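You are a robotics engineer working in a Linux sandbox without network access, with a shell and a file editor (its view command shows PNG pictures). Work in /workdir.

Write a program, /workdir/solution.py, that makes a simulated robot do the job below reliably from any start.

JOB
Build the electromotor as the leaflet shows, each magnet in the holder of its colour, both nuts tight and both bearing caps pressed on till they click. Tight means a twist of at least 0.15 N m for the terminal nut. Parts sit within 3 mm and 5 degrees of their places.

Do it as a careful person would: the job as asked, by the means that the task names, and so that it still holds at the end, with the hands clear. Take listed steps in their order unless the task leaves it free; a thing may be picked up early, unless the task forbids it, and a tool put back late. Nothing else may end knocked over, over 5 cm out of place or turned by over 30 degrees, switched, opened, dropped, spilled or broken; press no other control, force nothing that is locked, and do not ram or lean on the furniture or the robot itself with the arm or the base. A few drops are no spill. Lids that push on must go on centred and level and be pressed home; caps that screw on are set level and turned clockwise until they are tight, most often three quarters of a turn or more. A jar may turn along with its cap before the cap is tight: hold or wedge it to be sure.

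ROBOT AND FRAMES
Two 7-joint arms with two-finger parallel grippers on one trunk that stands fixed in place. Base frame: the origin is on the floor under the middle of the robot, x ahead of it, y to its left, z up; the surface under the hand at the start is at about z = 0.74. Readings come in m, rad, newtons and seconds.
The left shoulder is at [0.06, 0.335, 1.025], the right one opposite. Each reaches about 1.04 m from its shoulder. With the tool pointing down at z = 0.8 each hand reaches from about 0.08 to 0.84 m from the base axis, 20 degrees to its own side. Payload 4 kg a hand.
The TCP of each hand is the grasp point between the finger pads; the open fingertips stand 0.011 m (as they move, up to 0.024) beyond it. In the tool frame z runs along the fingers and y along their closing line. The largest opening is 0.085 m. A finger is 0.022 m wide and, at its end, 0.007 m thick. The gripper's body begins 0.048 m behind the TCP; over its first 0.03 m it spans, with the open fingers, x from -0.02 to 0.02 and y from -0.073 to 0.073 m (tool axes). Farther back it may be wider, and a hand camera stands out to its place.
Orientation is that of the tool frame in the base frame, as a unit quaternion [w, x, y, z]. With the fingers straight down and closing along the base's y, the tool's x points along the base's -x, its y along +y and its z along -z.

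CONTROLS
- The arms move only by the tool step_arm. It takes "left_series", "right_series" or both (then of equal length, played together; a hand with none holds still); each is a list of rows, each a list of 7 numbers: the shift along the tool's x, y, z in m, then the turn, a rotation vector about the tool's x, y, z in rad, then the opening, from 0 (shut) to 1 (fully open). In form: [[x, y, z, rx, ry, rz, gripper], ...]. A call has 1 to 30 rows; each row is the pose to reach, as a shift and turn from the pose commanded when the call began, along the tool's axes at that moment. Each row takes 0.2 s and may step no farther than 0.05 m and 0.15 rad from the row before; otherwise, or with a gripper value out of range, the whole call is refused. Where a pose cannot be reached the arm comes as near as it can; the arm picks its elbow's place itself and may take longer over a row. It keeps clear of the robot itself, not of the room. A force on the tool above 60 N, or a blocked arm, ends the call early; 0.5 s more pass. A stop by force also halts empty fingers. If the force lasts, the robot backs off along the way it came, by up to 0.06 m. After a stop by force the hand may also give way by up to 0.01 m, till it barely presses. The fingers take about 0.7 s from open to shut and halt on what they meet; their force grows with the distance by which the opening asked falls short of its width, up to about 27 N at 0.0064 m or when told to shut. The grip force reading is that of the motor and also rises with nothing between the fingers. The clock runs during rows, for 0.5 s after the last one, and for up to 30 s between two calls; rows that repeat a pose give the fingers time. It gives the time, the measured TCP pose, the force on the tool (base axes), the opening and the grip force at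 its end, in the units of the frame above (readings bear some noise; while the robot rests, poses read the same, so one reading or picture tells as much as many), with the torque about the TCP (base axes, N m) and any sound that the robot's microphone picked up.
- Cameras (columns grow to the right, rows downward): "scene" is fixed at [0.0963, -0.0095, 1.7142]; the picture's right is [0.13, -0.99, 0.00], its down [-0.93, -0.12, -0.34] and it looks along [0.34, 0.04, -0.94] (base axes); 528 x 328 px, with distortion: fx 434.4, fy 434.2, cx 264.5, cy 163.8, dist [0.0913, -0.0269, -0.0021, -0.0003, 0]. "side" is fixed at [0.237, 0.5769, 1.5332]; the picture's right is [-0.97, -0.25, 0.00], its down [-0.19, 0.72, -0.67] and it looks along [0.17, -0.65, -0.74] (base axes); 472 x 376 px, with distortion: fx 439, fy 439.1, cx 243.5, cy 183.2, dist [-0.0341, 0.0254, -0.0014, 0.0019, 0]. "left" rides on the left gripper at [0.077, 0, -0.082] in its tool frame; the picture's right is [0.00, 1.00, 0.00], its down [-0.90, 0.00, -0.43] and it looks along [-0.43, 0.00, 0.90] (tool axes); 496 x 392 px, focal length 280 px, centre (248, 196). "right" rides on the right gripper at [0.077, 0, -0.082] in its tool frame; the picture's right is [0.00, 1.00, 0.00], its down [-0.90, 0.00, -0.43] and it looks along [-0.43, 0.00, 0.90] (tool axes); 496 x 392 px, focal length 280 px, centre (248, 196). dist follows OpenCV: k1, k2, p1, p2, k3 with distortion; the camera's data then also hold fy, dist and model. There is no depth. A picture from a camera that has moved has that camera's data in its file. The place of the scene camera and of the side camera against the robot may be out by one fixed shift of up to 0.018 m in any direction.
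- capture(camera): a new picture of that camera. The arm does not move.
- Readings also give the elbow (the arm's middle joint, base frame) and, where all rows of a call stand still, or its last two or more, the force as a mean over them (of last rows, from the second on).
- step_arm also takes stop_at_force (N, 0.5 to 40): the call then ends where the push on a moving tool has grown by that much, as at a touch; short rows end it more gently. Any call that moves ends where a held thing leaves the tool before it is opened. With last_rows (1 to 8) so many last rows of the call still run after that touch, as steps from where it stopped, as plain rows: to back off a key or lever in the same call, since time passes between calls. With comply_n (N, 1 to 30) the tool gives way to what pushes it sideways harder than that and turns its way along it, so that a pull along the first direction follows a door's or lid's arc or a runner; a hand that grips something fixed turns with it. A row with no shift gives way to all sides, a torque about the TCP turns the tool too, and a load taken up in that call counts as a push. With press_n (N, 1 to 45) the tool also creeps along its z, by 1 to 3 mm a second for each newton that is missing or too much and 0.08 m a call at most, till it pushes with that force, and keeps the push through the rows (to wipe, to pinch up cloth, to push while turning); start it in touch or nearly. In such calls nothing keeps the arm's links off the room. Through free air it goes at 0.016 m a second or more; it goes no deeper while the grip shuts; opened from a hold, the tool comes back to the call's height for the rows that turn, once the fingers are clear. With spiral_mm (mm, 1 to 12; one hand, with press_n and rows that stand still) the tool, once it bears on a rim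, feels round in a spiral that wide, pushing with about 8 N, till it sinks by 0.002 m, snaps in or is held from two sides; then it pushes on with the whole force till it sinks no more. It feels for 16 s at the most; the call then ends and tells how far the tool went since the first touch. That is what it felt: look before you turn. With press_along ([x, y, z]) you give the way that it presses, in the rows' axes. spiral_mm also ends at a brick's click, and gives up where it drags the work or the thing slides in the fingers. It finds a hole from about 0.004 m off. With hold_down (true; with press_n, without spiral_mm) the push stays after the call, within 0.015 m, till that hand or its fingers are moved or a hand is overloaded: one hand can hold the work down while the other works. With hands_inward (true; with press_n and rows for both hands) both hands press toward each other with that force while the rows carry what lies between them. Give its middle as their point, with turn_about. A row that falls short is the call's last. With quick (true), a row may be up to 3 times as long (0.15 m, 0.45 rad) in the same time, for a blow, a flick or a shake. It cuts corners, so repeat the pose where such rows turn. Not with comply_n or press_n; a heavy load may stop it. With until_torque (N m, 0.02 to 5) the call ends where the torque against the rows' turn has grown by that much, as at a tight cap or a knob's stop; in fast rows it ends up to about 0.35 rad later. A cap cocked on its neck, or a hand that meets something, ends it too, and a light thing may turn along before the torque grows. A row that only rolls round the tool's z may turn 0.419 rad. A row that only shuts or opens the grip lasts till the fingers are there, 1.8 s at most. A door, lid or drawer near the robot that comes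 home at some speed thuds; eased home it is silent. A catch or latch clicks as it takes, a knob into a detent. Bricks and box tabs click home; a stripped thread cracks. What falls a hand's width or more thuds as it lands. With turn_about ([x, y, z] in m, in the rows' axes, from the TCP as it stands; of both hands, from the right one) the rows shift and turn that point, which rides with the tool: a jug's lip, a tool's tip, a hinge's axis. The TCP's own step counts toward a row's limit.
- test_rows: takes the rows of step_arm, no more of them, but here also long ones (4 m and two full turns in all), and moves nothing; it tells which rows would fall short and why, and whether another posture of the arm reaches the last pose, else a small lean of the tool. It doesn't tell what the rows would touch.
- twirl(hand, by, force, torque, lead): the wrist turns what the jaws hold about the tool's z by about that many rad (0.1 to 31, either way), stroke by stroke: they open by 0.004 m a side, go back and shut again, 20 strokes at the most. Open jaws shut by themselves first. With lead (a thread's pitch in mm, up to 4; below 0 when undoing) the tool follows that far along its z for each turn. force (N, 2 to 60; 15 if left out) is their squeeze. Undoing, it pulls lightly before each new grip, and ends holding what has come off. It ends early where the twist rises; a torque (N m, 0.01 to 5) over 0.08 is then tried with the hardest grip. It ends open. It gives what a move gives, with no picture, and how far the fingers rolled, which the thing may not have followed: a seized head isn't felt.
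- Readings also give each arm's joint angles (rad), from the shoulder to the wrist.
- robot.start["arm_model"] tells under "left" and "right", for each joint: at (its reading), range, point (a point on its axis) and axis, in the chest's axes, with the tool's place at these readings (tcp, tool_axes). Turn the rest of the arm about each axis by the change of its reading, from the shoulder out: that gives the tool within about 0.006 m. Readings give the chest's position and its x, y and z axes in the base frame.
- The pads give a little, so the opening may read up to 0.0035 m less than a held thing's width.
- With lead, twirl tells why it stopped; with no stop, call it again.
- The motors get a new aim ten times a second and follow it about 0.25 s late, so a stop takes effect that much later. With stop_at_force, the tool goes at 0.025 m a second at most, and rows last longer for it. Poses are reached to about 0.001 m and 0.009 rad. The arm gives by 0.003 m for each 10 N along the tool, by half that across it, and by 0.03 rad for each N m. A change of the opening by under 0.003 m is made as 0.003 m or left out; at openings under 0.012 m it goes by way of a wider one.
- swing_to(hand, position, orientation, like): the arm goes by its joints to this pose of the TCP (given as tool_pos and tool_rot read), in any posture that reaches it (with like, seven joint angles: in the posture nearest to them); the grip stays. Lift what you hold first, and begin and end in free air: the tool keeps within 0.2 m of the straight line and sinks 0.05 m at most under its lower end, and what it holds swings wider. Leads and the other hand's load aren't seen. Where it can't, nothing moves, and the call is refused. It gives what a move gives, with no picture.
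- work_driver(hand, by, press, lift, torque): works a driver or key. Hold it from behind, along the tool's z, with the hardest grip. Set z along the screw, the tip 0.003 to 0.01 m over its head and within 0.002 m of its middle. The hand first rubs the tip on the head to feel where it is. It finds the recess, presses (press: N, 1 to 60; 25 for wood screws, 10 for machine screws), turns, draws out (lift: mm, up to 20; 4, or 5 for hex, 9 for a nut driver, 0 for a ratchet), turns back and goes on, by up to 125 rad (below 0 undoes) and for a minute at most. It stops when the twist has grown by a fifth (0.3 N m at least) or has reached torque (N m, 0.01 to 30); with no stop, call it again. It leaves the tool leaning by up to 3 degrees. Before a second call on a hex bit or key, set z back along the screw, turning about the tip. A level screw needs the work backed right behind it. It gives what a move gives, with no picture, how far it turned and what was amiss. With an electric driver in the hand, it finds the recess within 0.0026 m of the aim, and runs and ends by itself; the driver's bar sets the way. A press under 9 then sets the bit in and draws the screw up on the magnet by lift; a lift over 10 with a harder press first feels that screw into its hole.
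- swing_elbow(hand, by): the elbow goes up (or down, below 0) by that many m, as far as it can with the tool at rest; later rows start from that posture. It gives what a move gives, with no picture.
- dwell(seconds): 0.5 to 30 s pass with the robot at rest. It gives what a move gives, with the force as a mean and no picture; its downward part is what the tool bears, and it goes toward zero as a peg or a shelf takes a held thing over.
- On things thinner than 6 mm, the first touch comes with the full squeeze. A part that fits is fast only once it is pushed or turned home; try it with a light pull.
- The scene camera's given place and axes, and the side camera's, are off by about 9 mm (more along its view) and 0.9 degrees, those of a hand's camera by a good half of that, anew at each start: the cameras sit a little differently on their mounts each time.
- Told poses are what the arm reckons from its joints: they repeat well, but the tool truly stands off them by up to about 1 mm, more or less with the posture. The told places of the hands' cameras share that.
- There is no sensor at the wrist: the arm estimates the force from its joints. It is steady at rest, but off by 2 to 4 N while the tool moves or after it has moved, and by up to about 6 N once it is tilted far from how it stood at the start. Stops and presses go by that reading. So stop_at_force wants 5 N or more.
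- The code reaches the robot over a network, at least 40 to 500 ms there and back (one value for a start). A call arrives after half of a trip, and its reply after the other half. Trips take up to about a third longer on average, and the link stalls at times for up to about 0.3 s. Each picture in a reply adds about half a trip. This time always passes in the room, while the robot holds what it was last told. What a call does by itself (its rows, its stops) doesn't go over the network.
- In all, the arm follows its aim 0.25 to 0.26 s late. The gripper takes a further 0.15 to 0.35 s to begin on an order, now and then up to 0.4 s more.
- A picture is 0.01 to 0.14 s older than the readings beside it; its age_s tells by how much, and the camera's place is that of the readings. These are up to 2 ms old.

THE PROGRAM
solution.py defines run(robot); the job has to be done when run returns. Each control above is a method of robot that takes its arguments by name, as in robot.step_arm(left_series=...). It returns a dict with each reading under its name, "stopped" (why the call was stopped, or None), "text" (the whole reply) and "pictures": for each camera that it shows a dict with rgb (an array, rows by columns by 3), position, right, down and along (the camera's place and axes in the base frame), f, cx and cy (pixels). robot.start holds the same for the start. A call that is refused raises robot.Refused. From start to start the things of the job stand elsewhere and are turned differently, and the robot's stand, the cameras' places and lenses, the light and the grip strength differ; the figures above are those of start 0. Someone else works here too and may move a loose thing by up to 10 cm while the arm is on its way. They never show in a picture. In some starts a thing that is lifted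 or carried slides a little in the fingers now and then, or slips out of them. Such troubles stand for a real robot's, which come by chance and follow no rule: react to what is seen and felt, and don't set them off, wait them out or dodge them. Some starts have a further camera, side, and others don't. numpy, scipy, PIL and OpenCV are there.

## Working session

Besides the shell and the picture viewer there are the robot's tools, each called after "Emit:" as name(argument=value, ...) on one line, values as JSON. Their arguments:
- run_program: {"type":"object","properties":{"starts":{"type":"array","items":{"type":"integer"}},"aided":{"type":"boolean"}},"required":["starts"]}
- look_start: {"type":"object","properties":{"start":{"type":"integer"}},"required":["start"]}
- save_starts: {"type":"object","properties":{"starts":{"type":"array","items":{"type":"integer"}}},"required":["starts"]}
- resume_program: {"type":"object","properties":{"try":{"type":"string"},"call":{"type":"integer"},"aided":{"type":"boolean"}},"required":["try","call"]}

Start 0 reads:
t: 0.0
left_tool_pos: [0.413, 0.2027, 1.1101]
left_tool_rot: [0.001, -0.001, 1.0, 0.0]
left_force: [0.0, 0.0, 0.0]
left_moment: [0.0, 0.0, 0.0]
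left_opening: 0.0853
left_grip_force: 0.0
left_joint angles: [-0.028, 0.173, -0.454, 1.48, 0.077, 1.504, 2.716]
left_elbow: [0.129, 0.338, 1.44]
right_tool_pos: [0.4919, -0.2309, 1.0239]
right_tool_rot: [0.0, 0.0, 1.0, 0.0]
right_force: [0.0, 0.0, 0.0]
right_moment: [0.0, 0.0, 0.0]
right_opening: 0.0853
right_grip_force: 0.0
right_joint angles: [-0.429, 0.552, -1.073, 1.487, 0.487, 1.393, 2.475]
right_elbow: [0.2531, -0.4278, 1.386]
chest position: [0.0002, -0.0001, 1.0248]
chest axes: [[1.0, 0.0004, 0.0], [-0.0004, 1.0, 0.0], [0.0, 0.0, 1.0]]
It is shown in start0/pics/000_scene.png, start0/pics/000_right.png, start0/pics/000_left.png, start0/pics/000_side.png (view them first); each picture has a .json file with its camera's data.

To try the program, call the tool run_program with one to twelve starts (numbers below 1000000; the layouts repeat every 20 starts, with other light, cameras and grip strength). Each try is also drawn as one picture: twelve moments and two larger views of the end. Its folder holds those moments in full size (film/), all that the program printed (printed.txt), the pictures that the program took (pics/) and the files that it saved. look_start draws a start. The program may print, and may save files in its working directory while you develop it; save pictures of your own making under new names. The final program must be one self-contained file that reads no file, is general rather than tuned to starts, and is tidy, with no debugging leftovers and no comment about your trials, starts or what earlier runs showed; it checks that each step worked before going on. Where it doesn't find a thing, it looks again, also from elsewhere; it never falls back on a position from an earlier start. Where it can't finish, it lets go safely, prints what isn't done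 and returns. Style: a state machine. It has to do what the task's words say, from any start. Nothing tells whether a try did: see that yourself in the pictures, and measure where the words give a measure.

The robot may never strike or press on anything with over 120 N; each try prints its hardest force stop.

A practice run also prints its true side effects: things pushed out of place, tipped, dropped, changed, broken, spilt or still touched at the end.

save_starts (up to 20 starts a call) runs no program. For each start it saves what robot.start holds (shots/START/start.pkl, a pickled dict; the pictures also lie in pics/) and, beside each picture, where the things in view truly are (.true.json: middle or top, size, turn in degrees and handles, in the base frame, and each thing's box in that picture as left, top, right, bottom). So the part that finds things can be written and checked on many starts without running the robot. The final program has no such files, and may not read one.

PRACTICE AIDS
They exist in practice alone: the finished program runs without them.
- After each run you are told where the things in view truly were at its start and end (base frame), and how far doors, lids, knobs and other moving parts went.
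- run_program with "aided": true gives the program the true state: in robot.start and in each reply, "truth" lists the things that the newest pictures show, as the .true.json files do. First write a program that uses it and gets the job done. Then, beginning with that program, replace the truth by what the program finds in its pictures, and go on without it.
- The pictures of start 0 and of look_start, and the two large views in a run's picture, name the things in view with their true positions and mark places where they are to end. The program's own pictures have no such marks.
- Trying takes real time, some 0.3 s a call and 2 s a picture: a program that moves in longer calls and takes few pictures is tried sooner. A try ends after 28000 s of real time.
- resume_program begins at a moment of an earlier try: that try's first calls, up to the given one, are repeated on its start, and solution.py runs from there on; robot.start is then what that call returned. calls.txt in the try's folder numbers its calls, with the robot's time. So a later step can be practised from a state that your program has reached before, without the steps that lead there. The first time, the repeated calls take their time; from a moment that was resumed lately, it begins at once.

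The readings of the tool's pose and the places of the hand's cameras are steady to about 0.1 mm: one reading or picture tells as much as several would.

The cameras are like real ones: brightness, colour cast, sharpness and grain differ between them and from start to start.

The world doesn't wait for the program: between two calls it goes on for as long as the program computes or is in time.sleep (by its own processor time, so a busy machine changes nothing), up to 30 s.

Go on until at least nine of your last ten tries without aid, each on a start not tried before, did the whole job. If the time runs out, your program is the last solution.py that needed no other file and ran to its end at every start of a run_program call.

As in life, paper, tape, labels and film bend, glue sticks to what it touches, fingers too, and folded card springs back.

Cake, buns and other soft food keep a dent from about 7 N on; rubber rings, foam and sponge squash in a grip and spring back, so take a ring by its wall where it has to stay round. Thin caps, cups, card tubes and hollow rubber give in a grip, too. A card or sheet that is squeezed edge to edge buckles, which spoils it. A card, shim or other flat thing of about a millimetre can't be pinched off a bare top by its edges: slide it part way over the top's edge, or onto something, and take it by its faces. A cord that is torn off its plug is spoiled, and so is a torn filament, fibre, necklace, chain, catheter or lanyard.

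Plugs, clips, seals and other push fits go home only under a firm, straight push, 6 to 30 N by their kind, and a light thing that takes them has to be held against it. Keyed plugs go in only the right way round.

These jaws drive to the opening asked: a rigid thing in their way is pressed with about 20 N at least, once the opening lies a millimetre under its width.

```bash
cd /workdir; ls -laR . | head -60; cat start0/pics/*.json; nproc; free -g
```

```text
.:
total 16
drwxr-xr-x  4 agent agent 4096 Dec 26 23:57 .
drwxr-xr-x 22 root  root  4096 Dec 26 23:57 ..
drwxr-xr-x  2 agent agent 4096 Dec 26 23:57 pics
drwxr-xr-x  3 agent agent 4096 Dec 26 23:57 start0

./pics:
total 8
drwxr-xr-x 2 agent agent 4096 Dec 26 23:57 .
drwxr-xr-x 4 agent agent 4096 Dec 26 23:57 ..

./start0:
total 12
drwxr-xr-x 3 agent agent 4096 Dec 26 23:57 .
drwxr-xr-x 4 agent agent 4096 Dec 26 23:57 ..
drwxr-xr-x 2 agent agent 4096 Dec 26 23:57 pics

./start0/pics:
total 1092
drwxr-xr-x 2 agent agent   4096 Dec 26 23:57 .
drwxr-xr-x 3 agent agent   4096 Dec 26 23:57 ..
-rw-r--r-- 1 agent agent    195 Jan  1  1970 000_left.json
-rw-r--r-- 1 agent agent 278123 Jan  1  1970 000_left.png
-rw-r--r-- 1 agent agent    197 Jan  1  1970 000_right.json
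-rw-r--r-- 1 agent agent 250215 Jan  1  1970 000_right.png
-rw-r--r-- 1 agent agent    278 Jan  1  1970 000_scene.json
-rw-r--r-- 1 agent agent 263678 Jan  1  1970 000_scene.png
-rw-r--r-- 1 agent agent    277 Jan  1  1970 000_side.json
-rw-r--r-- 1 agent agent 292705 Jan  1  1970 000_side.png
{"position": [0.3349, 0.2017, 1.1914], "right": [-0.0008, 1.0, 0.0002], "down": [0.9021, 0.0007, 0.4317], "along": [0.4317, 0.0005, -0.9021], "f": 279.8, "cx": 248.0, "cy": 196.0, "age_s": 0.036}{"position": [0.4154, -0.2309, 1.1058], "right": [-0.0001, 1.0, -0.0004], "down": [0.9027, 0.0002, 0.4301], "along": [0.4301, -0.0003, -0.9027], "f": 279.8, "cx": 248.0, "cy": 196.0, "age_s": 0.05}{"position": [0.0963, -0.0095, 1.7142], "right": [0.1278, -0.9918, 0.0], "down": [-0.9328, -0.1202, -0.3398], "along": [0.337, 0.0434, -0.9405], "f": 434.4, "cx": 264.5, "cy": 163.8, "fy": 434.2, "dist": [0.0913, -0.0269, -0.0021, -0.0003, 0], "model": "radial", "age_s": 0.047}{"position": [0.237, 0.5769, 1.5332], "right": [-0.9671, -0.2543, 0.0], "down": [-0.1889, 0.7183, -0.6696], "along": [0.1703, -0.6476, -0.7427], "f": 439.0, "cx": 243.5, "cy": 183.2, "fy": 439.1, "dist": [-0.0341, 0.0254, -0.0014, 0.0019, 0], "model": "radial", "age_s": 0.039}2
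               total        used        free      shared  buff/cache   available
Mem:               3           0           3           0           0           3
Swap:              0           0           0
```

View /workdir/start0/pics/000_scene.png

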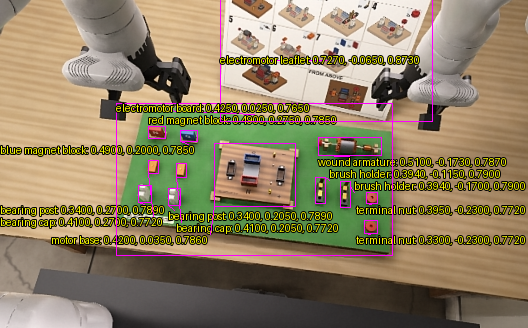

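View /workdir/start0/pics/000_right.png

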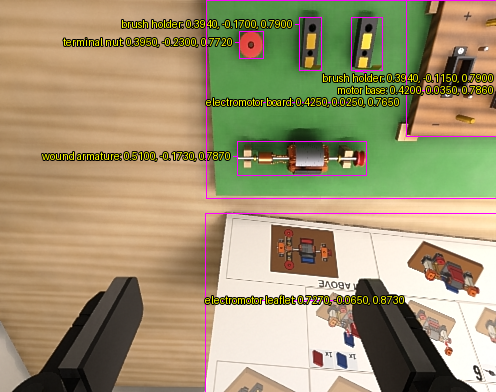

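View /workdir/start0/pics/000_left.png

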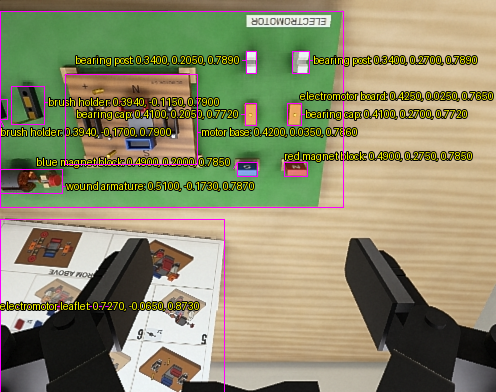

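View /workdir/start0/pics/000_side.png

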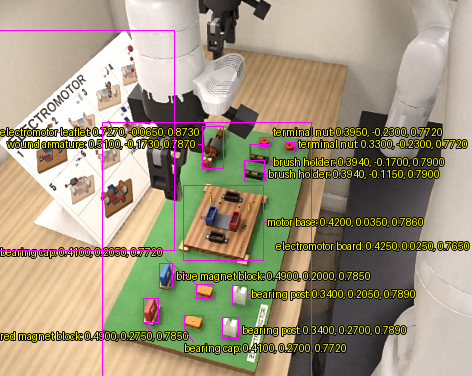

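Emit:
save_starts(starts=[0,1,2,3,4,5,6,7,8,9,10,11,12,13,14,15,16,17,18,19])

```text
shots/0: start.pkl, pics/000_scene.true.json, pics/000_right.true.json, pics/000_left.true.json, pics/000_side.true.json
shots/1: start.pkl, pics/000_scene.true.json, pics/000_right.true.json, pics/000_left.true.json, pics/000_side.true.json
shots/2: start.pkl, pics/000_scene.true.json, pics/000_right.true.json, pics/000_left.true.json, pics/000_side.true.json
shots/3: start.pkl, pics/000_scene.true.json, pics/000_right.true.json, pics/000_left.true.json, pics/000_side.true.json
shots/4: start.pkl, pics/000_scene.true.json, pics/000_right.true.json, pics/000_left.true.json, pics/000_side.true.json
shots/5: start.pkl, pics/000_scene.true.json, pics/000_right.true.json, pics/000_left.true.json, pics/000_side.true.json
shots/6: start.pkl, pics/000_scene.true.json, pics/000_right.true.json, pics/000_left.true.json, pics/000_side.true.json
shots/7: start.pkl, pics/000_scene.true.json, pics/000_right.true.json, pics/000_left.true.json, pics/000_side.true.json
shots/8: start.pkl, pics/000_scene.true.json, pics/000_right.true.json, pics/000_left.true.json, pics/000_side.true.json
shots/9: start.pkl, pics/000_scene.true.json, pics/000_right.true.json, pics/000_left.true.json, pics/000_side.true.json
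shots/10: start.pkl, pics/000_scene.true.json, pics/000_right.true.json, pics/000_left.true.json, pics/000_side.true.json
shots/11: start.pkl, pics/000_scene.true.json, pics/000_right.true.json, pics/000_left.true.json, pics/000_side.true.json
shots/12: start.pkl, pics/000_scene.true.json, pics/000_right.true.json, pics/000_left.true.json, pics/000_side.true.json
shots/13: start.pkl, pics/000_scene.true.json, pics/000_right.true.json, pics/000_left.true.json, pics/000_side.true.json
shots/14: start.pkl, pics/000_scene.true.json, pics/000_right.true.json, pics/000_left.true.json, pics/000_side.true.json
shots/15: start.pkl, pics/000_scene.true.json, pics/000_right.true.json, pics/000_left.true.json, pics/000_side.true.json
shots/16: start.pkl, pics/000_scene.true.json, pics/000_right.true.json, pics/000_left.true.json, pics/000_side.true.json
shots/17: start.pkl, pics/000_scene.true.json, pics/000_right.true.json, pics/000_left.true.json, pics/000_side.true.json
shots/18: start.pkl, pics/000_scene.true.json, pics/000_right.true.json, pics/000_left.true.json, pics/000_side.true.json
shots/19: start.pkl, pics/000_scene.true.json, pics/000_right.true.json, pics/000_left.true.json, pics/000_side.true.json
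```

```bash
cd /workdir; ls -R shots | head -40; cat shots/0/pics/*scene*.true.json; python3 -c "
import pickle
d=pickle.load(open('shots/0/start.pkl','rb'))
for k,v in d.items():
    if k!='pictures': print(k,v)
for k,v in d['pictures'].items(): print(k,{a:(b if a!='rgb' else b.shape) for a,b in v.items()})
"; python3 -c "import cv2,scipy,numpy;print(cv2.__version__,scipy.__version__,numpy.__version__)"; pip list 2>/dev/null
```

```text
shots:
0
1
10
11
12
13
14
15
16
17
18
19
2
3
4
5
6
7
8
9

shots/0:
pics
start.pkl

shots/0/pics:
000_left.json
000_left.png
000_left.true.json
000_right.json
000_right.png
000_right.true.json
000_scene.json
000_scene.png
000_scene.true.json
000_side.json
000_side.png
000_side.true.json

{"time_s": 0.0, "things": [{"name": "bearing post", "centre": [0.34, 0.27, 0.789], "size": [0.012, 0.024, 0.048], "yaw": -90.0, "tilt": 0, "foot_top_z": [0.765, 0.813], "box": [138, 185, 151, 202]}, {"name": "bearing post", "centre": [0.34, 0.205, 0.789], "size": [0.012, 0.024, 0.048], "yaw": -90.0, "tilt": 0, "foot_top_z": [0.765, 0.813], "box": [168, 188, 180, 205]}, {"name": "wound armature", "centre": [0.51, -0.173, 0.787], "size": [0.038, 0.037, 0.144], "yaw": 0.0, "tilt": 90, "foot_top_z": [0.765, 0.809], "box": [318, 137, 381, 155]}, {"name": "red magnet block", "centre": [0.49, 0.275, 0.785], "size": [0.03, 0.01, 0.04], "yaw": -90.0, "tilt": 0, "foot_top_z": [0.765, 0.805], "box": [148, 126, 165, 138]}, {"name": "blue magnet block", "centre": [0.49, 0.2, 0.785], "size": [0.03, 0.01, 0.04], "yaw": -90.0, "tilt": 0, "foot_top_z": [0.765, 0.805], "box": [180, 130, 197, 141]}, {"name": "brush holder", "centre": [0.394, -0.115, 0.79], "size": [0.016, 0.045, 0.05], "yaw": -90.0, "tilt": 0, "foot_top_z": [0.765, 0.815], "box": [315, 177, 325, 203]}, {"name":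 "brush holder", "centre": [0.394, -0.17, 0.79], "size": [0.016, 0.045, 0.05], "yaw": -90.0, "tilt": 0, "foot_top_z": [0.765, 0.815], "box": [340, 181, 350, 207]}, {"name": "bearing cap", "centre": [0.41, 0.27, 0.772], "size": [0.017, 0.029, 0.014], "yaw": -90.0, "tilt": 0, "foot_top_z": [0.765, 0.779], "box": [148, 160, 158, 173]}, {"name": "bearing cap", "centre": [0.41, 0.205, 0.772], "size": [0.017, 0.029, 0.014], "yaw": -90.0, "tilt": 0, "foot_top_z": [0.765, 0.779], "box": [176, 163, 186, 177]}, {"name": "terminal nut", "centre": [0.33, -0.23, 0.772], "size": [0.024, 0.024, 0.014], "yaw": -90.0, "tilt": 0, "foot_top_z": [0.765, 0.779], "box": [364, 220, 377, 233]}, {"name": "terminal nut", "centre": [0.395, -0.23, 0.772], "size": [0.024, 0.024, 0.014], "yaw": -90.0, "tilt": 0, "foot_top_z": [0.765, 0.779], "box": [366, 192, 377, 203]}, {"name": "electromotor leaflet", "centre": [0.727, -0.065, 0.873], "size": [0.42, 0.193, 0.265], "yaw": -97.0, "tilt": 0, "foot_top_z": [0.74, 1.005], "box": [220, -5, 432, 121]}, {"name": "motor base", "centre": [0.42, 0.035, 0.786], "size": [0.17, 0.13, 0.042], "yaw": -90.0, "tilt": 0, "foot_top_z": [0.765, 0.807], "box": [214, 143, 295, 206]}, {"name": "electromotor board", "centre": [0.425, 0.025, 0.765], "size": [0.6, 0.29, 0.051], "yaw": -90.0, "tilt": 0, "foot_top_z": [0.74, 0.791], "box": [116, 103, 392, 255]}]}stopped None
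text t: 0.0
left_tool_pos: [0.413, 0.2027, 1.1101]
left_tool_rot: [0.001, -0.001, 1.0, 0.0]
left_force: [0.0, 0.0, 0.0]
left_moment: [0.0, 0.0, 0.0]
left_opening: 0.0853
left_grip_force: 0.0
left_joint angles: [-0.028, 0.173, -0.454, 1.48, 0.077, 1.504, 2.716]
left_elbow: [0.129, 0.338, 1.44]
right_tool_pos: [0.4919, -0.2309, 1.0239]
right_tool_rot: [0.0, 0.0, 1.0, 0.0]
right_force: [0.0, 0.0, 0.0]
right_moment: [0.0, 0.0, 0.0]
right_opening: 0.0853
right_grip_force: 0.0
right_joint angles: [-0.429, 0.552, -1.073, 1.487, 0.487, 1.393, 2.475]
right_elbow: [0.2531, -0.4278, 1.386]
chest position: [0.0002, -0.0001, 1.0248]
chest axes: [[1.0, 0.0004, 0.0], [-0.0004, 1.0, 0.0], [0.0, 0.0, 1.0]]
t 0.0
left_tool_pos [0.413, 0.2027, 1.1101]
left_tool_rot [0.001, -0.001, 1.0, 0.0]
left_force [0.0, 0.0, 0.0]
left_moment [0.0, 0.0, 0.0]
left_opening 0.0853
left_grip_force 0.0
left_joint angles [-0.028, 0.173, -0.454, 1.48, 0.077, 1.504, 2.716]
left_elbow [0.129, 0.338, 1.44]
right_tool_pos [0.4919, -0.2309, 1.0239]
right_tool_rot [0.0, 0.0, 1.0, 0.0]
right_force [0.0, 0.0, 0.0]
right_moment [0.0, 0.0, 0.0]
right_opening 0.0853
right_grip_force 0.0
right_joint angles [-0.429, 0.552, -1.073, 1.487, 0.487, 1.393, 2.475]
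right_elbow [0.2531, -0.4278, 1.386]
chest position [0.0002, -0.0001, 1.0248]
chest axes [[1.0, 0.0004, 0.0], [-0.0004, 1.0, 0.0], [0.0, 0.0, 1.0]]
arm_model {'left': {'at': [-0.02793, 0.17279, -0.45413, 1.48091, 0.07679, 1.50412, 2.71503], 'range': [[-3.05433, 3.05433], [-2.19911, 2.19911], [-3.05433, 3.05433], [0.03491, 2.53073], [-3.05433, 3.05433], [-2.04204, 2.04204], [-3.05433, 3.05433]], 'point': [[0.06, 0.33, -0.1284], [0.0599, 0.3354, 0.0], [0.0958, 0.3428, 0.2072], [0.1294, 0.338, 0.415], [0.3162, 0.2463, 0.4018], [0.4125, 0.2026, 0.3949], [0.4127, 0.2025, 0.2275]], 'axis': [[0.0, 0.0, -1.0], [-0.0279, 0.9996, 0.0], [0.1718, 0.0048, 0.9851], [0.4069, 0.9104, -0.0754], [0.909, -0.4117, -0.0654], [0.4127, 0.9109, 0.0011], [0.0016, 0.0005, -1.0]], 'slides': [False, False, False, False, False, False, False], 'tcp': [0.4129, 0.2026, 0.0854], 'tool_axes': [[-1.0, -0.0011, -0.0016], [-0.0011, 1.0, 0.0005], [0.0016, 0.0005, -1.0]]}, 'right': {'at': [-0.42935, 0.55117, -1.07355, 1.48667, 0.48677, 1.39277, 2.474], 'range': [[-3.05433, 3.05433], [-2.19911, 2.19911], [-3.05433, 3.05433], [0.03491, 2.53073], [-3.05433, 3.05433], [-2.04204, 2.04204], [-3.05433, 3.05433]], 'point': [[0.06, -0.33, -0.1284], [0.0578, -0.3349, 0.0], [0.1553, -0.3865, 0.1792], [0.2524, -0.4277, 0.3614], [0.4104, -0.2959, 0.3273], [0.4921, -0.2312, 0.3086], [0.492, -0.2311, 0.1411]], 'axis': [[0.0, 0.0, 1.0], [0.4163, 0.9092, 0.0], [-0.4761, 0.218, -0.8519], [-0.4822, 0.7454, 0.4603], [-0.7727, -0.6095, 0.1774], [-0.6193, 0.7852, -0.0001], [0.0001, 0.0003, 1.0]], 'slides': [False, False, False, False, False, False, False], 'tcp': [0.492, -0.2311, -0.0009], 'tool_axes': [[-1.0, -0.0003, 0.0001], [-0.0003, 1.0, -0.0003], [-0.0001, -0.0003, -1.0]]}}
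scene {'position': array([ 0.0963, -0.0095,  1.7142]), 'right': array([ 0.1278, -0.9918,  0.    ]), 'down': array([-0.9328, -0.1202, -0.3398]), 'along': array([ 0.337 ,  0.0434, -0.9405]), 'f': 434.4, 'cx': 264.5, 'cy': 163.8, 'fy': 434.2, 'dist': array([ 0.0913, -0.0269, -0.0021, -0.0003,  0.    ]), 'model': 'radial', 'age_s': 0.047, 'rgb': (328, 528, 3)}
right {'position': array([ 0.4154, -0.2309,  1.1058]), 'right': array([-1.e-04,  1.e+00, -4.e-04]), 'down': array([9.027e-01, 2.000e-04, 4.301e-01]), 'along': array([ 4.301e-01, -3.000e-04, -9.027e-01]), 'f': 279.8, 'cx': 248.0, 'cy': 196.0, 'age_s': 0.05, 'rgb': (392, 496, 3)}
left {'position': array([0.3349, 0.2017, 1.1914]), 'right': array([-8.e-04,  1.e+00,  2.e-04]), 'down': array([9.021e-01, 7.000e-04, 4.317e-01]), 'along': array([ 4.317e-01,  5.000e-04, -9.021e-01]), 'f': 279.8, 'cx': 248.0, 'cy': 196.0, 'age_s': 0.036, 'rgb': (392, 496, 3)}
side {'position': array([0.237 , 0.5769, 1.5332]), 'right': array([-0.9671, -0.2543,  0.    ]), 'down': array([-0.1889,  0.7183, -0.6696]), 'along': array([ 0.1703, -0.6476, -0.7427]), 'f': 439.0, 'cx': 243.5, 'cy': 183.2, 'fy': 439.1, 'dist': array([-0.0341,  0.0254, -0.0014,  0.0019,  0.    ]), 'model': 'radial', 'age_s': 0.039, 'rgb': (376, 472, 3)}
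4.12.0 1.16.1 2.3.5
```

```bash
cd /workdir; mkdir -p v; cat > dump.py <<'E'
import json,glob,pickle
for s in range(20):
    th={}
    for f in glob.glob(f'shots/{s}/pics/*.true.json'):
        for t in json.load(open(f))['things']:
            th[(t['name'],tuple(t['centre']))]=t
    d=pickle.load(open(f'shots/{s}/start.pkl','rb'))
    print('---',s,list(d['pictures']),d['left_tool_pos'],d['right_tool_pos'],d['chest position'])
    print('; '.join(f"{k[0].replace('electromotor ','').replace('bearing ','').replace(' block','')} {k[1][0]:.3f},{k[1][1]:.3f},{k[1][2]:.3f} y{t['yaw']:.0f}" for k,t in sorted(th.items())))
E
python3 dump.py; python3 -c "
import pickle,numpy as np,cv2
ims=[pickle.load(open(f'shots/{s}/start.pkl','rb'))['pictures']['scene']['rgb'] for s in range(20)]
print([i.shape for i in ims])
ims=[cv2.resize(i,(528,328)) for i in ims]
M=np.vstack([np.hstack(ims[r*4:r*4+4]) for r in range(5)])
cv2.imwrite('v/a.png',M[...,::-1])
"
```

```text
--- 0 ['scene', 'right', 'left', 'side'] [0.413, 0.2027, 1.1101] [0.4919, -0.2309, 1.0239] [0.0002, -0.0001, 1.0248]
cap 0.410,0.205,0.772 y-90; cap 0.410,0.270,0.772 y-90; post 0.340,0.205,0.789 y-90; post 0.340,0.270,0.789 y-90; blue magnet 0.490,0.200,0.785 y-90; brush holder 0.394,-0.170,0.790 y-90; brush holder 0.394,-0.115,0.790 y-90; board 0.425,0.025,0.765 y-90; leaflet 0.727,-0.065,0.873 y-97; motor base 0.420,0.035,0.786 y-90; red magnet 0.490,0.275,0.785 y-90; terminal nut 0.330,-0.230,0.772 y-90; terminal nut 0.395,-0.230,0.772 y-90; wound armature 0.510,-0.173,0.787 y0
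--- 1 ['scene', 'right', 'left', 'side'] [0.4387, 0.1379, 1.0759] [0.4392, -0.3198, 1.0622] [-0.0, -0.0, 1.0247]
cap 0.460,0.105,0.772 y-90; cap 0.460,0.170,0.772 y-90; post 0.390,0.105,0.789 y-90; post 0.390,0.170,0.789 y-90; blue magnet 0.540,0.100,0.785 y-90; brush holder 0.444,-0.270,0.790 y-90; brush holder 0.444,-0.215,0.790 y-90; board 0.475,-0.075,0.765 y-90; motor base 0.470,-0.065,0.786 y-90; red magnet 0.540,0.175,0.785 y-90; terminal nut 0.380,-0.330,0.772 y-90; terminal nut 0.445,-0.330,0.772 y-90; wound armature 0.560,-0.273,0.787 y0
--- 2 ['scene', 'right', 'left', 'side'] [0.4174, 0.1941, 1.08] [0.4612, -0.2872, 1.0809] [-0.0001, 0.0, 1.0249]
cap 0.460,0.155,0.772 y-90; cap 0.460,0.220,0.772 y-90; post 0.390,0.155,0.789 y-90; post 0.390,0.220,0.789 y-90; blue magnet 0.540,0.150,0.785 y-90; brush holder 0.444,-0.220,0.790 y-90; brush holder 0.444,-0.165,0.790 y-90; board 0.475,-0.025,0.765 y-90; motor base 0.470,-0.015,0.786 y-90; red magnet 0.540,0.225,0.785 y-90; terminal nut 0.380,-0.280,0.772 y-90; terminal nut 0.445,-0.280,0.772 y-90; wound armature 0.560,-0.223,0.787 y0
--- 3 ['scene', 'right', 'left', 'side'] [0.4991, 0.2154, 1.0455] [0.5011, -0.2091, 1.0073] [-0.0001, -0.0002, 1.0246]
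cap 0.410,0.205,0.772 y-90; cap 0.410,0.270,0.772 y-90; post 0.340,0.205,0.789 y-90; post 0.340,0.270,0.789 y-90; blue magnet 0.490,0.200,0.785 y-90; brush holder 0.394,-0.170,0.790 y-90; brush holder 0.394,-0.115,0.790 y-90; board 0.425,0.025,0.765 y-90; leaflet 0.732,0.142,0.873 y-101; motor base 0.420,0.035,0.786 y-90; red magnet 0.490,0.275,0.785 y-90; terminal nut 0.330,-0.230,0.772 y-90; terminal nut 0.395,-0.230,0.772 y-90; wound armature 0.510,-0.173,0.787 y0
--- 4 ['scene', 'right', 'left', 'side'] [0.4698, 0.272, 1.0238] [0.4434, -0.122, 1.0608] [0.0001, 0.0, 1.0249]
cap 0.510,0.255,0.772 y-90; cap 0.510,0.320,0.772 y-90; post 0.440,0.255,0.789 y-90; post 0.440,0.320,0.789 y-90; blue magnet 0.590,0.250,0.785 y-90; brush holder 0.494,-0.120,0.790 y-90; brush holder 0.494,-0.065,0.790 y-90; board 0.525,0.075,0.765 y-90; motor base 0.520,0.085,0.786 y-90; red magnet 0.590,0.325,0.785 y-90; terminal nut 0.430,-0.180,0.772 y-90; terminal nut 0.495,-0.180,0.772 y-90; wound armature 0.610,-0.123,0.787 y0
--- 5 ['scene', 'right', 'left', 'side'] [0.4321, 0.158, 1.0664] [0.5003, -0.2123, 1.0103] [0.0001, 0.0, 1.0247]
cap 0.410,0.155,0.772 y-90; cap 0.410,0.220,0.772 y-90; post 0.340,0.155,0.789 y-90; post 0.340,0.220,0.789 y-90; blue magnet 0.490,0.150,0.785 y-90; brush holder 0.394,-0.220,0.790 y-90; brush holder 0.394,-0.165,0.790 y-90; board 0.425,-0.025,0.765 y-90; leaflet 0.704,0.101,0.873 y-93; motor base 0.420,-0.015,0.786 y-90; red magnet 0.490,0.225,0.785 y-90; terminal nut 0.330,-0.280,0.772 y-90; terminal nut 0.395,-0.280,0.772 y-90; wound armature 0.510,-0.223,0.787 y0
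--- 6 ['scene', 'right', 'left', 'side'] [0.4312, 0.1603, 1.1107] [0.5011, -0.2109, 1.0297] [-0.0001, -0.0001, 1.0248]
cap 0.410,0.205,0.772 y-90; cap 0.410,0.270,0.772 y-90; post 0.340,0.205,0.789 y-90; post 0.340,0.270,0.789 y-90; blue magnet 0.490,0.200,0.785 y-90; brush holder 0.394,-0.170,0.790 y-90; brush holder 0.394,-0.115,0.790 y-90; board 0.425,0.025,0.765 y-90; leaflet 0.700,0.084,0.873 y-91; motor base 0.420,0.035,0.786 y-90; red magnet 0.490,0.275,0.785 y-90; terminal nut 0.330,-0.230,0.772 y-90; terminal nut 0.395,-0.230,0.772 y-90; wound armature 0.510,-0.173,0.787 y0
--- 7 ['scene', 'right', 'left', 'side'] [0.4443, 0.1174, 1.0613] [0.4665, -0.2793, 1.0566] [-0.0, -0.0, 1.0249]
cap 0.460,0.155,0.772 y-90; cap 0.460,0.220,0.772 y-90; post 0.390,0.155,0.789 y-90; post 0.390,0.220,0.789 y-90; blue magnet 0.540,0.150,0.785 y-90; brush holder 0.444,-0.220,0.790 y-90; brush holder 0.444,-0.165,0.790 y-90; board 0.475,-0.025,0.765 y-90; leaflet 0.793,0.054,0.873 y-79; motor base 0.470,-0.015,0.786 y-90; red magnet 0.540,0.225,0.785 y-90; terminal nut 0.380,-0.280,0.772 y-90; terminal nut 0.445,-0.280,0.772 y-90; wound armature 0.560,-0.223,0.787 y0
--- 8 ['scene', 'right', 'left', 'side'] [0.4903, 0.2341, 1.0076] [0.4373, -0.1424, 1.0713] [-0.0, 0.0001, 1.0247]
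cap 0.410,0.205,0.772 y-90; cap 0.410,0.270,0.772 y-90; post 0.340,0.205,0.789 y-90; post 0.340,0.270,0.789 y-90; blue magnet 0.490,0.200,0.785 y-90; brush holder 0.394,-0.170,0.790 y-90; brush holder 0.394,-0.115,0.790 y-90; board 0.425,0.025,0.765 y-90; leaflet 0.739,-0.033,0.873 y-90; motor base 0.420,0.035,0.786 y-90; red magnet 0.490,0.275,0.785 y-90; terminal nut 0.330,-0.230,0.772 y-90; terminal nut 0.395,-0.230,0.772 y-90; wound armature 0.510,-0.173,0.787 y0
--- 9 ['scene', 'right', 'left', 'side'] [0.4236, 0.1794, 1.071] [0.4981, -0.2173, 1.033] [-0.0001, 0.0001, 1.0249]
cap 0.460,0.205,0.772 y-90; cap 0.460,0.270,0.772 y-90; post 0.390,0.205,0.789 y-90; post 0.390,0.270,0.789 y-90; blue magnet 0.540,0.200,0.785 y-90; brush holder 0.444,-0.170,0.790 y-90; brush holder 0.444,-0.115,0.790 y-90; board 0.475,0.025,0.765 y-90; leaflet 0.764,0.112,0.873 y-90; motor base 0.470,0.035,0.786 y-90; red magnet 0.540,0.275,0.785 y-90; terminal nut 0.380,-0.230,0.772 y-90; terminal nut 0.445,-0.230,0.772 y-90; wound armature 0.560,-0.173,0.787 y0
--- 10 ['scene', 'right', 'left', 'side'] [0.4355, 0.1495, 1.0749] [0.4308, -0.1606, 1.066] [-0.0, 0.0, 1.0249]
cap 0.510,0.155,0.772 y-90; cap 0.510,0.220,0.772 y-90; post 0.440,0.155,0.789 y-90; post 0.440,0.220,0.789 y-90; blue magnet 0.590,0.150,0.785 y-90; brush holder 0.494,-0.220,0.790 y-90; brush holder 0.494,-0.165,0.790 y-90; board 0.525,-0.025,0.765 y-90; motor base 0.520,-0.015,0.786 y-90; red magnet 0.590,0.225,0.785 y-90; terminal nut 0.430,-0.280,0.772 y-90; terminal nut 0.495,-0.280,0.772 y-90; wound armature 0.610,-0.223,0.787 y0
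--- 11 ['scene', 'right', 'left', 'side'] [0.4627, 0.2843, 1.084] [0.4538, -0.0719, 1.0333] [-0.0001, 0.0, 1.0246]
cap 0.410,0.255,0.772 y-90; cap 0.410,0.320,0.772 y-90; post 0.340,0.255,0.789 y-90; post 0.340,0.320,0.789 y-90; blue magnet 0.490,0.250,0.785 y-90; brush holder 0.394,-0.120,0.790 y-90; brush holder 0.394,-0.065,0.790 y-90; board 0.425,0.075,0.765 y-90; leaflet 0.720,0.045,0.873 y-94; motor base 0.420,0.085,0.786 y-90; red magnet 0.490,0.325,0.785 y-90; terminal nut 0.330,-0.180,0.772 y-90; terminal nut 0.395,-0.180,0.772 y-90; wound armature 0.510,-0.123,0.787 y0
--- 12 ['scene', 'right', 'left', 'side'] [0.4451, 0.3122, 1.103] [0.4542, -0.0701, 1.0592] [-0.0, 0.0, 1.0247]
cap 0.410,0.255,0.772 y-90; cap 0.410,0.320,0.772 y-90; post 0.340,0.255,0.789 y-90; post 0.340,0.320,0.789 y-90; blue magnet 0.490,0.250,0.785 y-90; brush holder 0.394,-0.120,0.790 y-90; brush holder 0.394,-0.065,0.790 y-90; board 0.425,0.075,0.765 y-90; leaflet 0.727,0.040,0.873 y-89; motor base 0.420,0.085,0.786 y-90; red magnet 0.490,0.325,0.785 y-90; terminal nut 0.330,-0.180,0.772 y-90; terminal nut 0.395,-0.180,0.772 y-90; wound armature 0.510,-0.123,0.787 y0
--- 13 ['scene', 'right', 'left', 'side'] [0.4927, 0.2284, 1.0232] [0.4242, -0.1775, 1.0795] [0.0, -0.0001, 1.0249]
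cap 0.460,0.155,0.772 y-90; cap 0.460,0.220,0.772 y-90; post 0.390,0.155,0.789 y-90; post 0.390,0.220,0.789 y-90; blue magnet 0.540,0.150,0.785 y-90; brush holder 0.444,-0.220,0.790 y-90; brush holder 0.444,-0.165,0.790 y-90; board 0.475,-0.025,0.765 y-90; leaflet 0.760,-0.077,0.873 y-91; motor base 0.470,-0.015,0.786 y-90; red magnet 0.540,0.225,0.785 y-90; terminal nut 0.380,-0.280,0.772 y-90; terminal nut 0.445,-0.280,0.772 y-90; wound armature 0.560,-0.223,0.787 y0
--- 14 ['scene', 'right', 'left', 'side'] [0.4731, 0.2671, 1.0543] [0.4312, -0.1598, 1.115] [0.0001, 0.0002, 1.025]
cap 0.460,0.205,0.772 y-90; cap 0.460,0.270,0.772 y-90; post 0.390,0.205,0.789 y-90; post 0.390,0.270,0.789 y-90; blue magnet 0.540,0.200,0.785 y-90; brush holder 0.444,-0.170,0.790 y-90; brush holder 0.444,-0.115,0.790 y-90; board 0.475,0.025,0.765 y-90; leaflet 0.785,0.149,0.873 y-89; motor base 0.470,0.035,0.786 y-90; red magnet 0.540,0.275,0.785 y-90; terminal nut 0.380,-0.230,0.772 y-90; terminal nut 0.445,-0.230,0.772 y-90; wound armature 0.560,-0.173,0.787 y0
--- 15 ['scene', 'right', 'left', 'side'] [0.4549, 0.3621, 1.03] [0.4554, -0.0656, 1.0664] [0.0, -0.0, 1.0249]
cap 0.410,0.305,0.772 y-90; cap 0.410,0.370,0.772 y-90; post 0.340,0.305,0.789 y-90; post 0.340,0.370,0.789 y-90; blue magnet 0.490,0.300,0.785 y-90; brush holder 0.394,-0.070,0.790 y-90; brush holder 0.394,-0.015,0.790 y-90; board 0.425,0.125,0.765 y-90; leaflet 0.743,0.059,0.873 y-106; motor base 0.420,0.135,0.786 y-90; red magnet 0.490,0.375,0.785 y-90; terminal nut 0.330,-0.130,0.772 y-90; terminal nut 0.395,-0.130,0.772 y-90; wound armature 0.510,-0.073,0.787 y0
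--- 16 ['scene', 'right', 'left', 'side'] [0.4708, 0.2708, 1.0081] [0.5107, -0.186, 1.0219] [0.0, -0.0, 1.0247]
cap 0.410,0.205,0.772 y-90; cap 0.410,0.270,0.772 y-90; post 0.340,0.205,0.789 y-90; post 0.340,0.270,0.789 y-90; blue magnet 0.490,0.200,0.785 y-90; brush holder 0.394,-0.170,0.790 y-90; brush holder 0.394,-0.115,0.790 y-90; board 0.425,0.025,0.765 y-90; leaflet 0.748,0.043,0.873 y-108; motor base 0.420,0.035,0.786 y-90; red magnet 0.490,0.275,0.785 y-90; terminal nut 0.330,-0.230,0.772 y-90; terminal nut 0.395,-0.230,0.772 y-90; wound armature 0.510,-0.173,0.787 y0
--- 17 ['scene', 'right', 'left', 'side'] [0.4582, 0.2922, 1.093] [0.3746, -0.0333, 1.0073] [0.0002, 0.0001, 1.0247]
cap 0.460,0.305,0.772 y-90; cap 0.460,0.370,0.772 y-90; post 0.390,0.305,0.789 y-90; post 0.390,0.370,0.789 y-90; blue magnet 0.540,0.300,0.785 y-90; brush holder 0.444,-0.070,0.790 y-90; brush holder 0.444,-0.015,0.790 y-90; board 0.475,0.125,0.765 y-90; leaflet 0.790,0.217,0.873 y-106; motor base 0.470,0.135,0.786 y-90; red magnet 0.540,0.375,0.785 y-90; terminal nut 0.380,-0.130,0.772 y-90; terminal nut 0.445,-0.130,0.772 y-90; wound armature 0.560,-0.073,0.787 y0
--- 18 ['scene', 'right', 'left', 'side'] [0.4535, 0.077, 1.0734] [0.4437, -0.3133, 1.0681] [-0.0001, -0.0001, 1.0247]
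cap 0.410,0.105,0.772 y-90; cap 0.410,0.170,0.772 y-90; post 0.340,0.105,0.789 y-90; post 0.340,0.170,0.789 y-90; blue magnet 0.490,0.100,0.785 y-90; brush holder 0.394,-0.270,0.790 y-90; brush holder 0.394,-0.215,0.790 y-90; board 0.425,-0.075,0.765 y-90; leaflet 0.716,-0.154,0.873 y-88; motor base 0.420,-0.065,0.786 y-90; red magnet 0.490,0.175,0.785 y-90; terminal nut 0.330,-0.330,0.772 y-90; terminal nut 0.395,-0.330,0.772 y-90; wound armature 0.510,-0.273,0.787 y0
--- 19 ['scene', 'right', 'left', 'side'] [0.5121, 0.1821, 1.0466] [0.4164, -0.1947, 1.0708] [-0.0, 0.0002, 1.0248]
cap 0.460,0.155,0.772 y-90; cap 0.460,0.220,0.772 y-90; post 0.390,0.155,0.789 y-90; post 0.390,0.220,0.789 y-90; blue magnet 0.540,0.150,0.785 y-90; brush holder 0.444,-0.220,0.790 y-90; brush holder 0.444,-0.165,0.790 y-90; board 0.475,-0.025,0.765 y-90; leaflet 0.779,-0.074,0.873 y-80; motor base 0.470,-0.015,0.786 y-90; red magnet 0.540,0.225,0.785 y-90; terminal nut 0.380,-0.280,0.772 y-90; terminal nut 0.445,-0.280,0.772 y-90; wound armature 0.560,-0.223,0.787 y0
[(328, 528, 3), (328, 528, 3), (328, 528, 3), (328, 528, 3), (328, 528, 3), (328, 528, 3), (328, 528, 3), (328, 528, 3), (328, 528, 3), (328, 528, 3), (328, 528, 3), (328, 528, 3), (328, 528, 3), (328, 528, 3), (328, 528, 3), (328, 528, 3), (328, 528, 3), (328, 528, 3), (328, 528, 3), (328, 528, 3)]
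```

View /workdir/v/a.png

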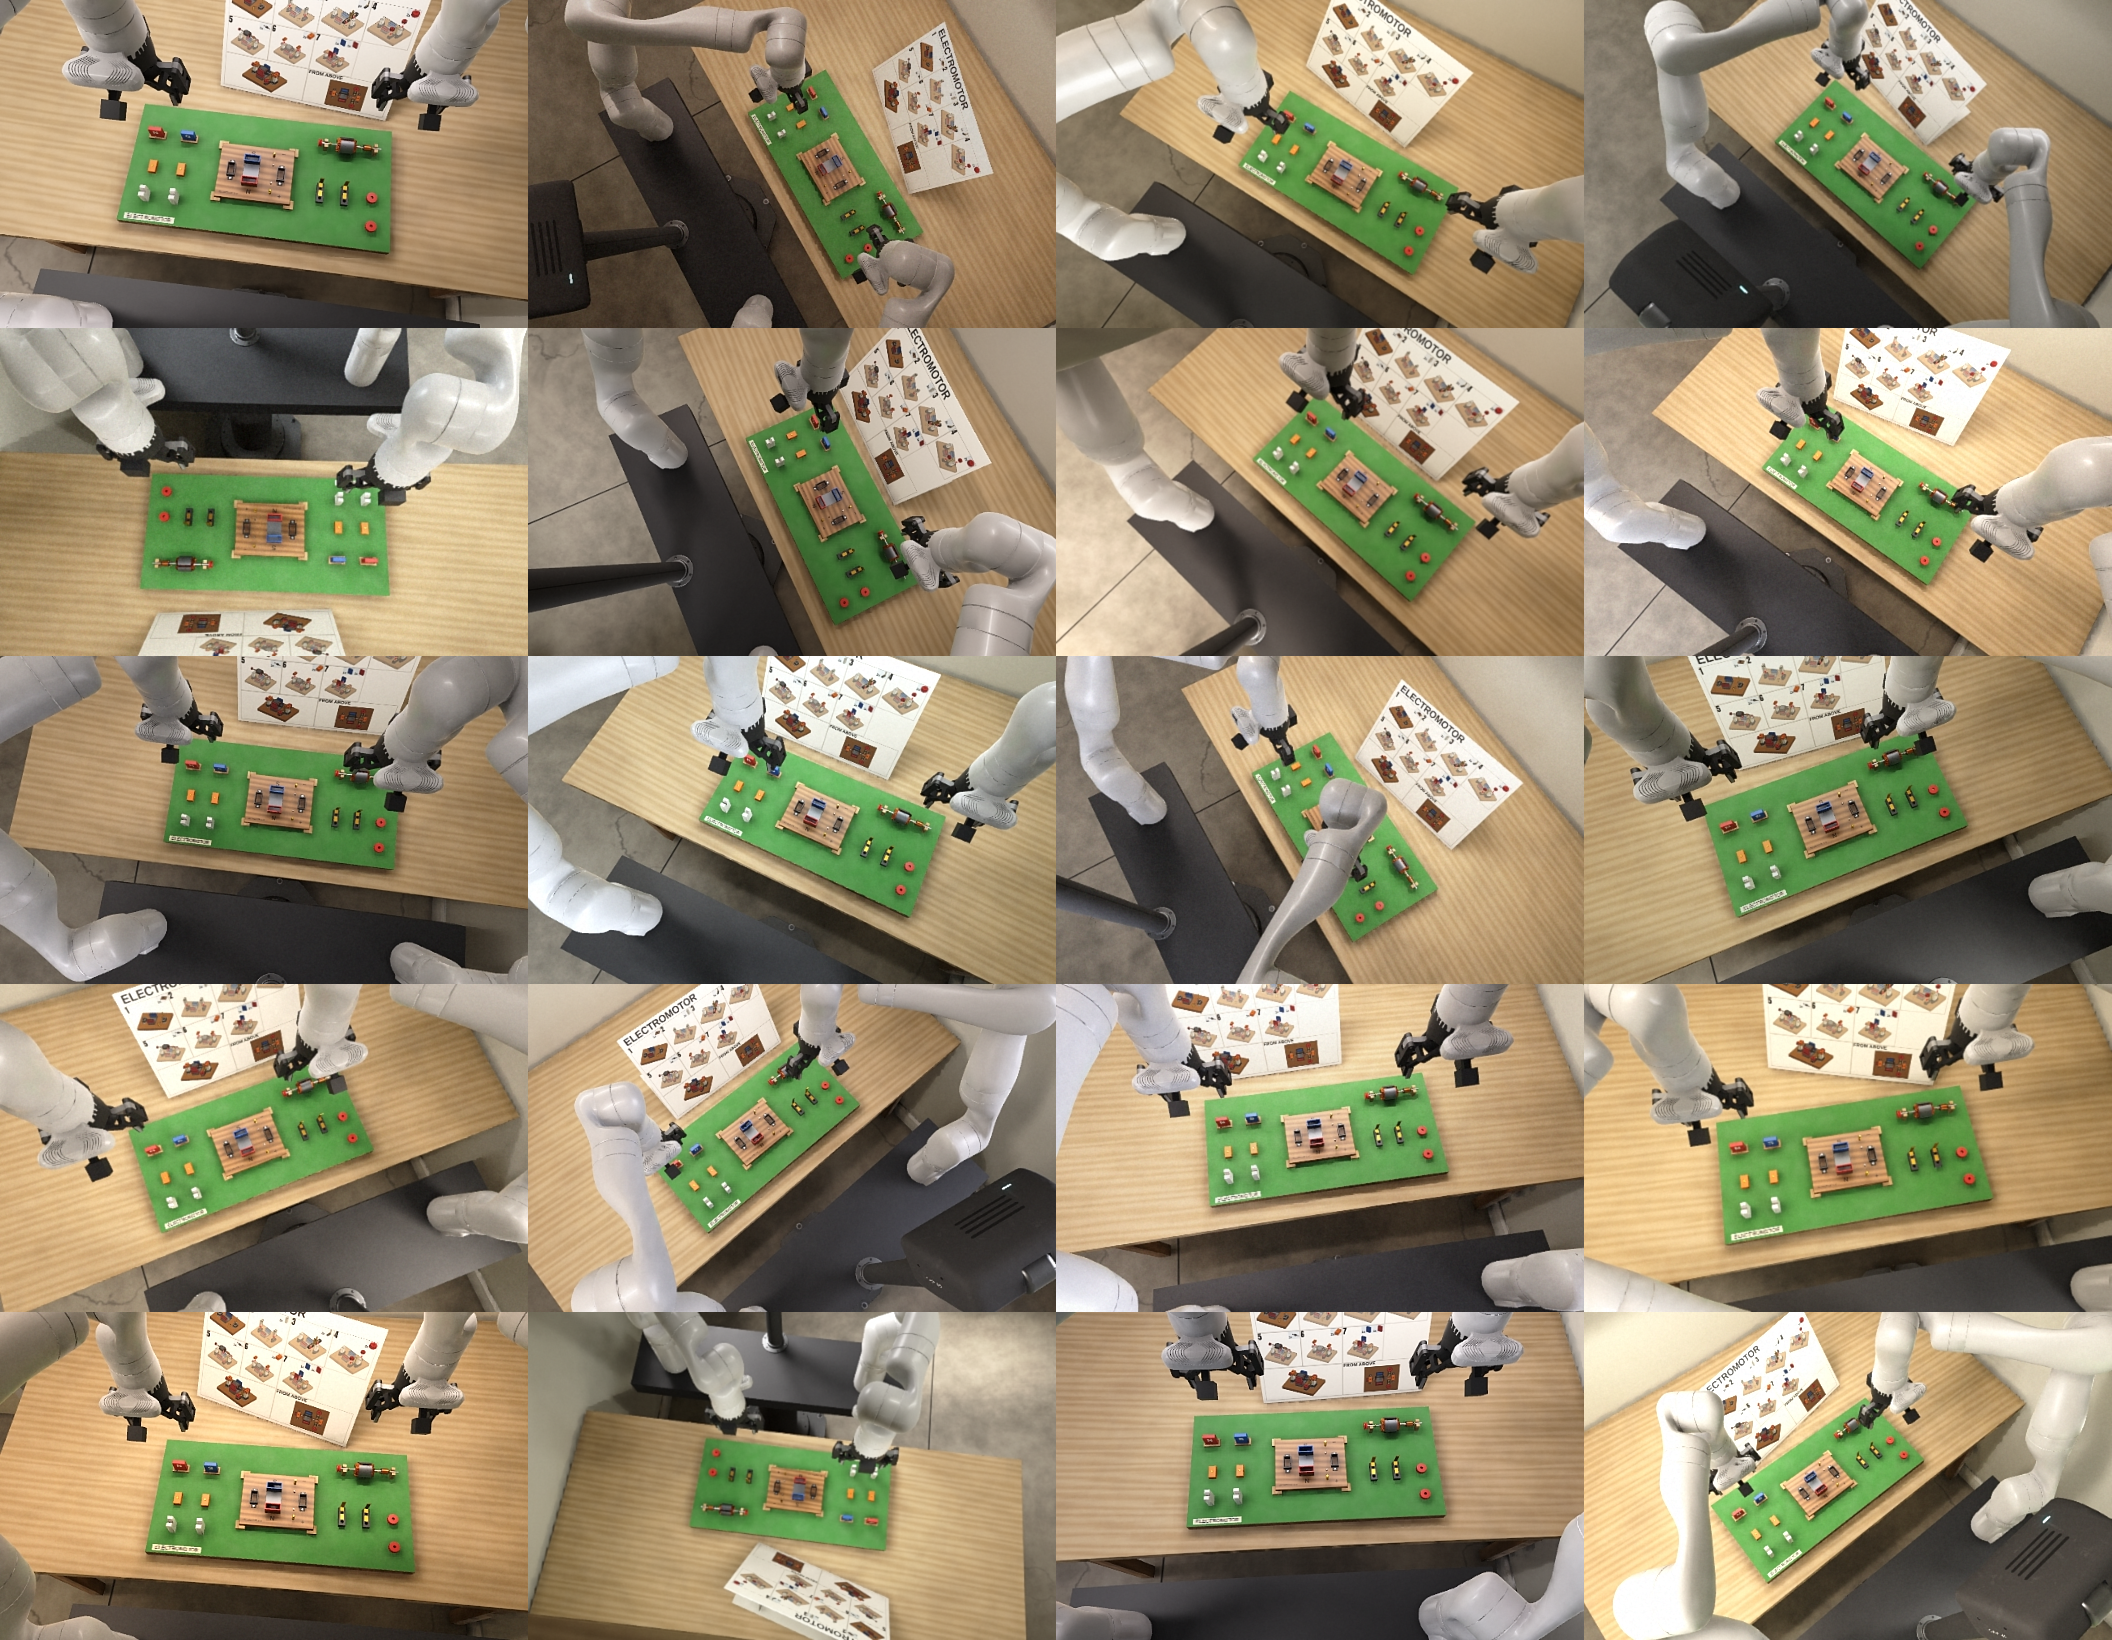

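```bash
cd /workdir; cat > lib0.py <<'E'
import numpy as np, cv2, pickle, math
from scipy.spatial.transform import Rotation as Rot

DOWN = np.array([[-1.,0,0],[0,1,0],[0,0,-1]])
def Rz(a): return Rot.from_rotvec([0,0,a]).as_matrix()
def Ry(a): return Rot.from_rotvec([0,a,0]).as_matrix()
def Rx(a): return Rot.from_rotvec([a,0,0]).as_matrix()
def q2R(q): return Rot.from_quat([q[1],q[2],q[3],q[0]]).as_matrix()
D=math.radians
CAM_T=np.array([0.077,0,-0.082]); CAM_A=np.array([-0.43,0,0.903])
LOG=[]
class Arm:
    def __init__(s, robot, side):
        s.robot=robot; s.side=side; s.take(robot.start); s.sync(); s.g=min(1,s.opening/0.085)
    def take(s,r):
        s.r=r; n=s.side
        s.mp=np.array(r[n+'_tool_pos']); s.mR=q2R(r[n+'_tool_rot']); s.F=np.array(r[n+'_force']); s.M=np.array(r[n+'_moment']); s.opening=r[n+'_opening']
    def sync(s): s.p=s.mp.copy(); s.R=s.mR.copy()
    def rows(s,p,R,g,step=0.04,ang=0.13,hold=0):
        d=s.R.T@(p-s.p); w=Rot.from_matrix(s.R.T@R).as_rotvec()
        n=max(1,int(math.ceil(max(np.linalg.norm(d)/step,np.linalg.norm(w)/ang))))
        return [[*(d*k/n),*(w*k/n),g] for k in range(1,n+1)]+[[*d,*w,g]]*hold
    def move(s,p=None,R=None,g=None,step=0.04,ang=0.13,hold=0,**kw):
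        p=s.p if p is None else np.array(p,float); R=s.R if R is None else R; g=s.g if g is None else g
        while True:
            rows=s.rows(p,R,g,step,ang,hold); part=rows[:30]
            r=s.robot.step_arm(**{s.side+'_series':[[float(x) for x in a] for a in part]},**kw)
            s.take(r); s.g=g
            if r['stopped']:
                print('STOP',r['stopped']); s.sync(); return r
            l=np.array(part[-1]); s.p=s.p+s.R@l[:3]; s.R=s.R@Rot.from_rotvec(l[3:6]).as_matrix()
            if len(rows)<=30: return r
    def snap(s,tag):
        r=s.robot.capture(camera=s.side); c=r['pictures'][s.side]
        LOG.append((tag,c,s.mp.copy(),s.mR.copy(),s.opening)); pickle.dump(LOG,open('log.pkl','wb'))
        return c
    def look(s,target,R,dist,tag,**kw):
        cam=np.array(target)-R@CAM_A*dist
        s.move(cam-R@CAM_T,R,hold=1,**kw); return s.snap(tag)
E
cat > e1.py <<'E'
def run(robot):
    L=Arm(robot,'left'); Rr=Arm(robot,'right')
    print(robot.start.keys())
    c=np.array([0.727,-0.065,0.873]); Y=Rz(D(-7))
    face=c+Y@np.array([-0.048,0,0]); up=Y@np.array([math.sin(D(20)),0,math.cos(D(20))]); lat=Y@np.array([0,1,0])
    R=Y@Ry(D(-40))@DOWN
    L.move([0.40,0.36,1.1])
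    r=Rr.move([0.45,-0.1,1.03],R); print(r['text'],r.keys(),r['pictures'].keys())
    Rr.look(face+up*0.06,R,0.30,'all')
    for v in (0.09,0.02,-0.03):
        for u in ((0.14,0.05,-0.05,-0.14) if v!=0.02 else (-0.14,-0.05,0.05,0.14)):
            Rr.look(face+up*(v+0.02)+lat*u,R,0.16,f'l{u}_{v}')
    Rr.move([0.45,-0.1,1.03],R)
    Rr.move([0.45,-0.2,1.03],DOWN)
E
cat lib0.py e1.py > solution.py
```

```text
(no output)
```

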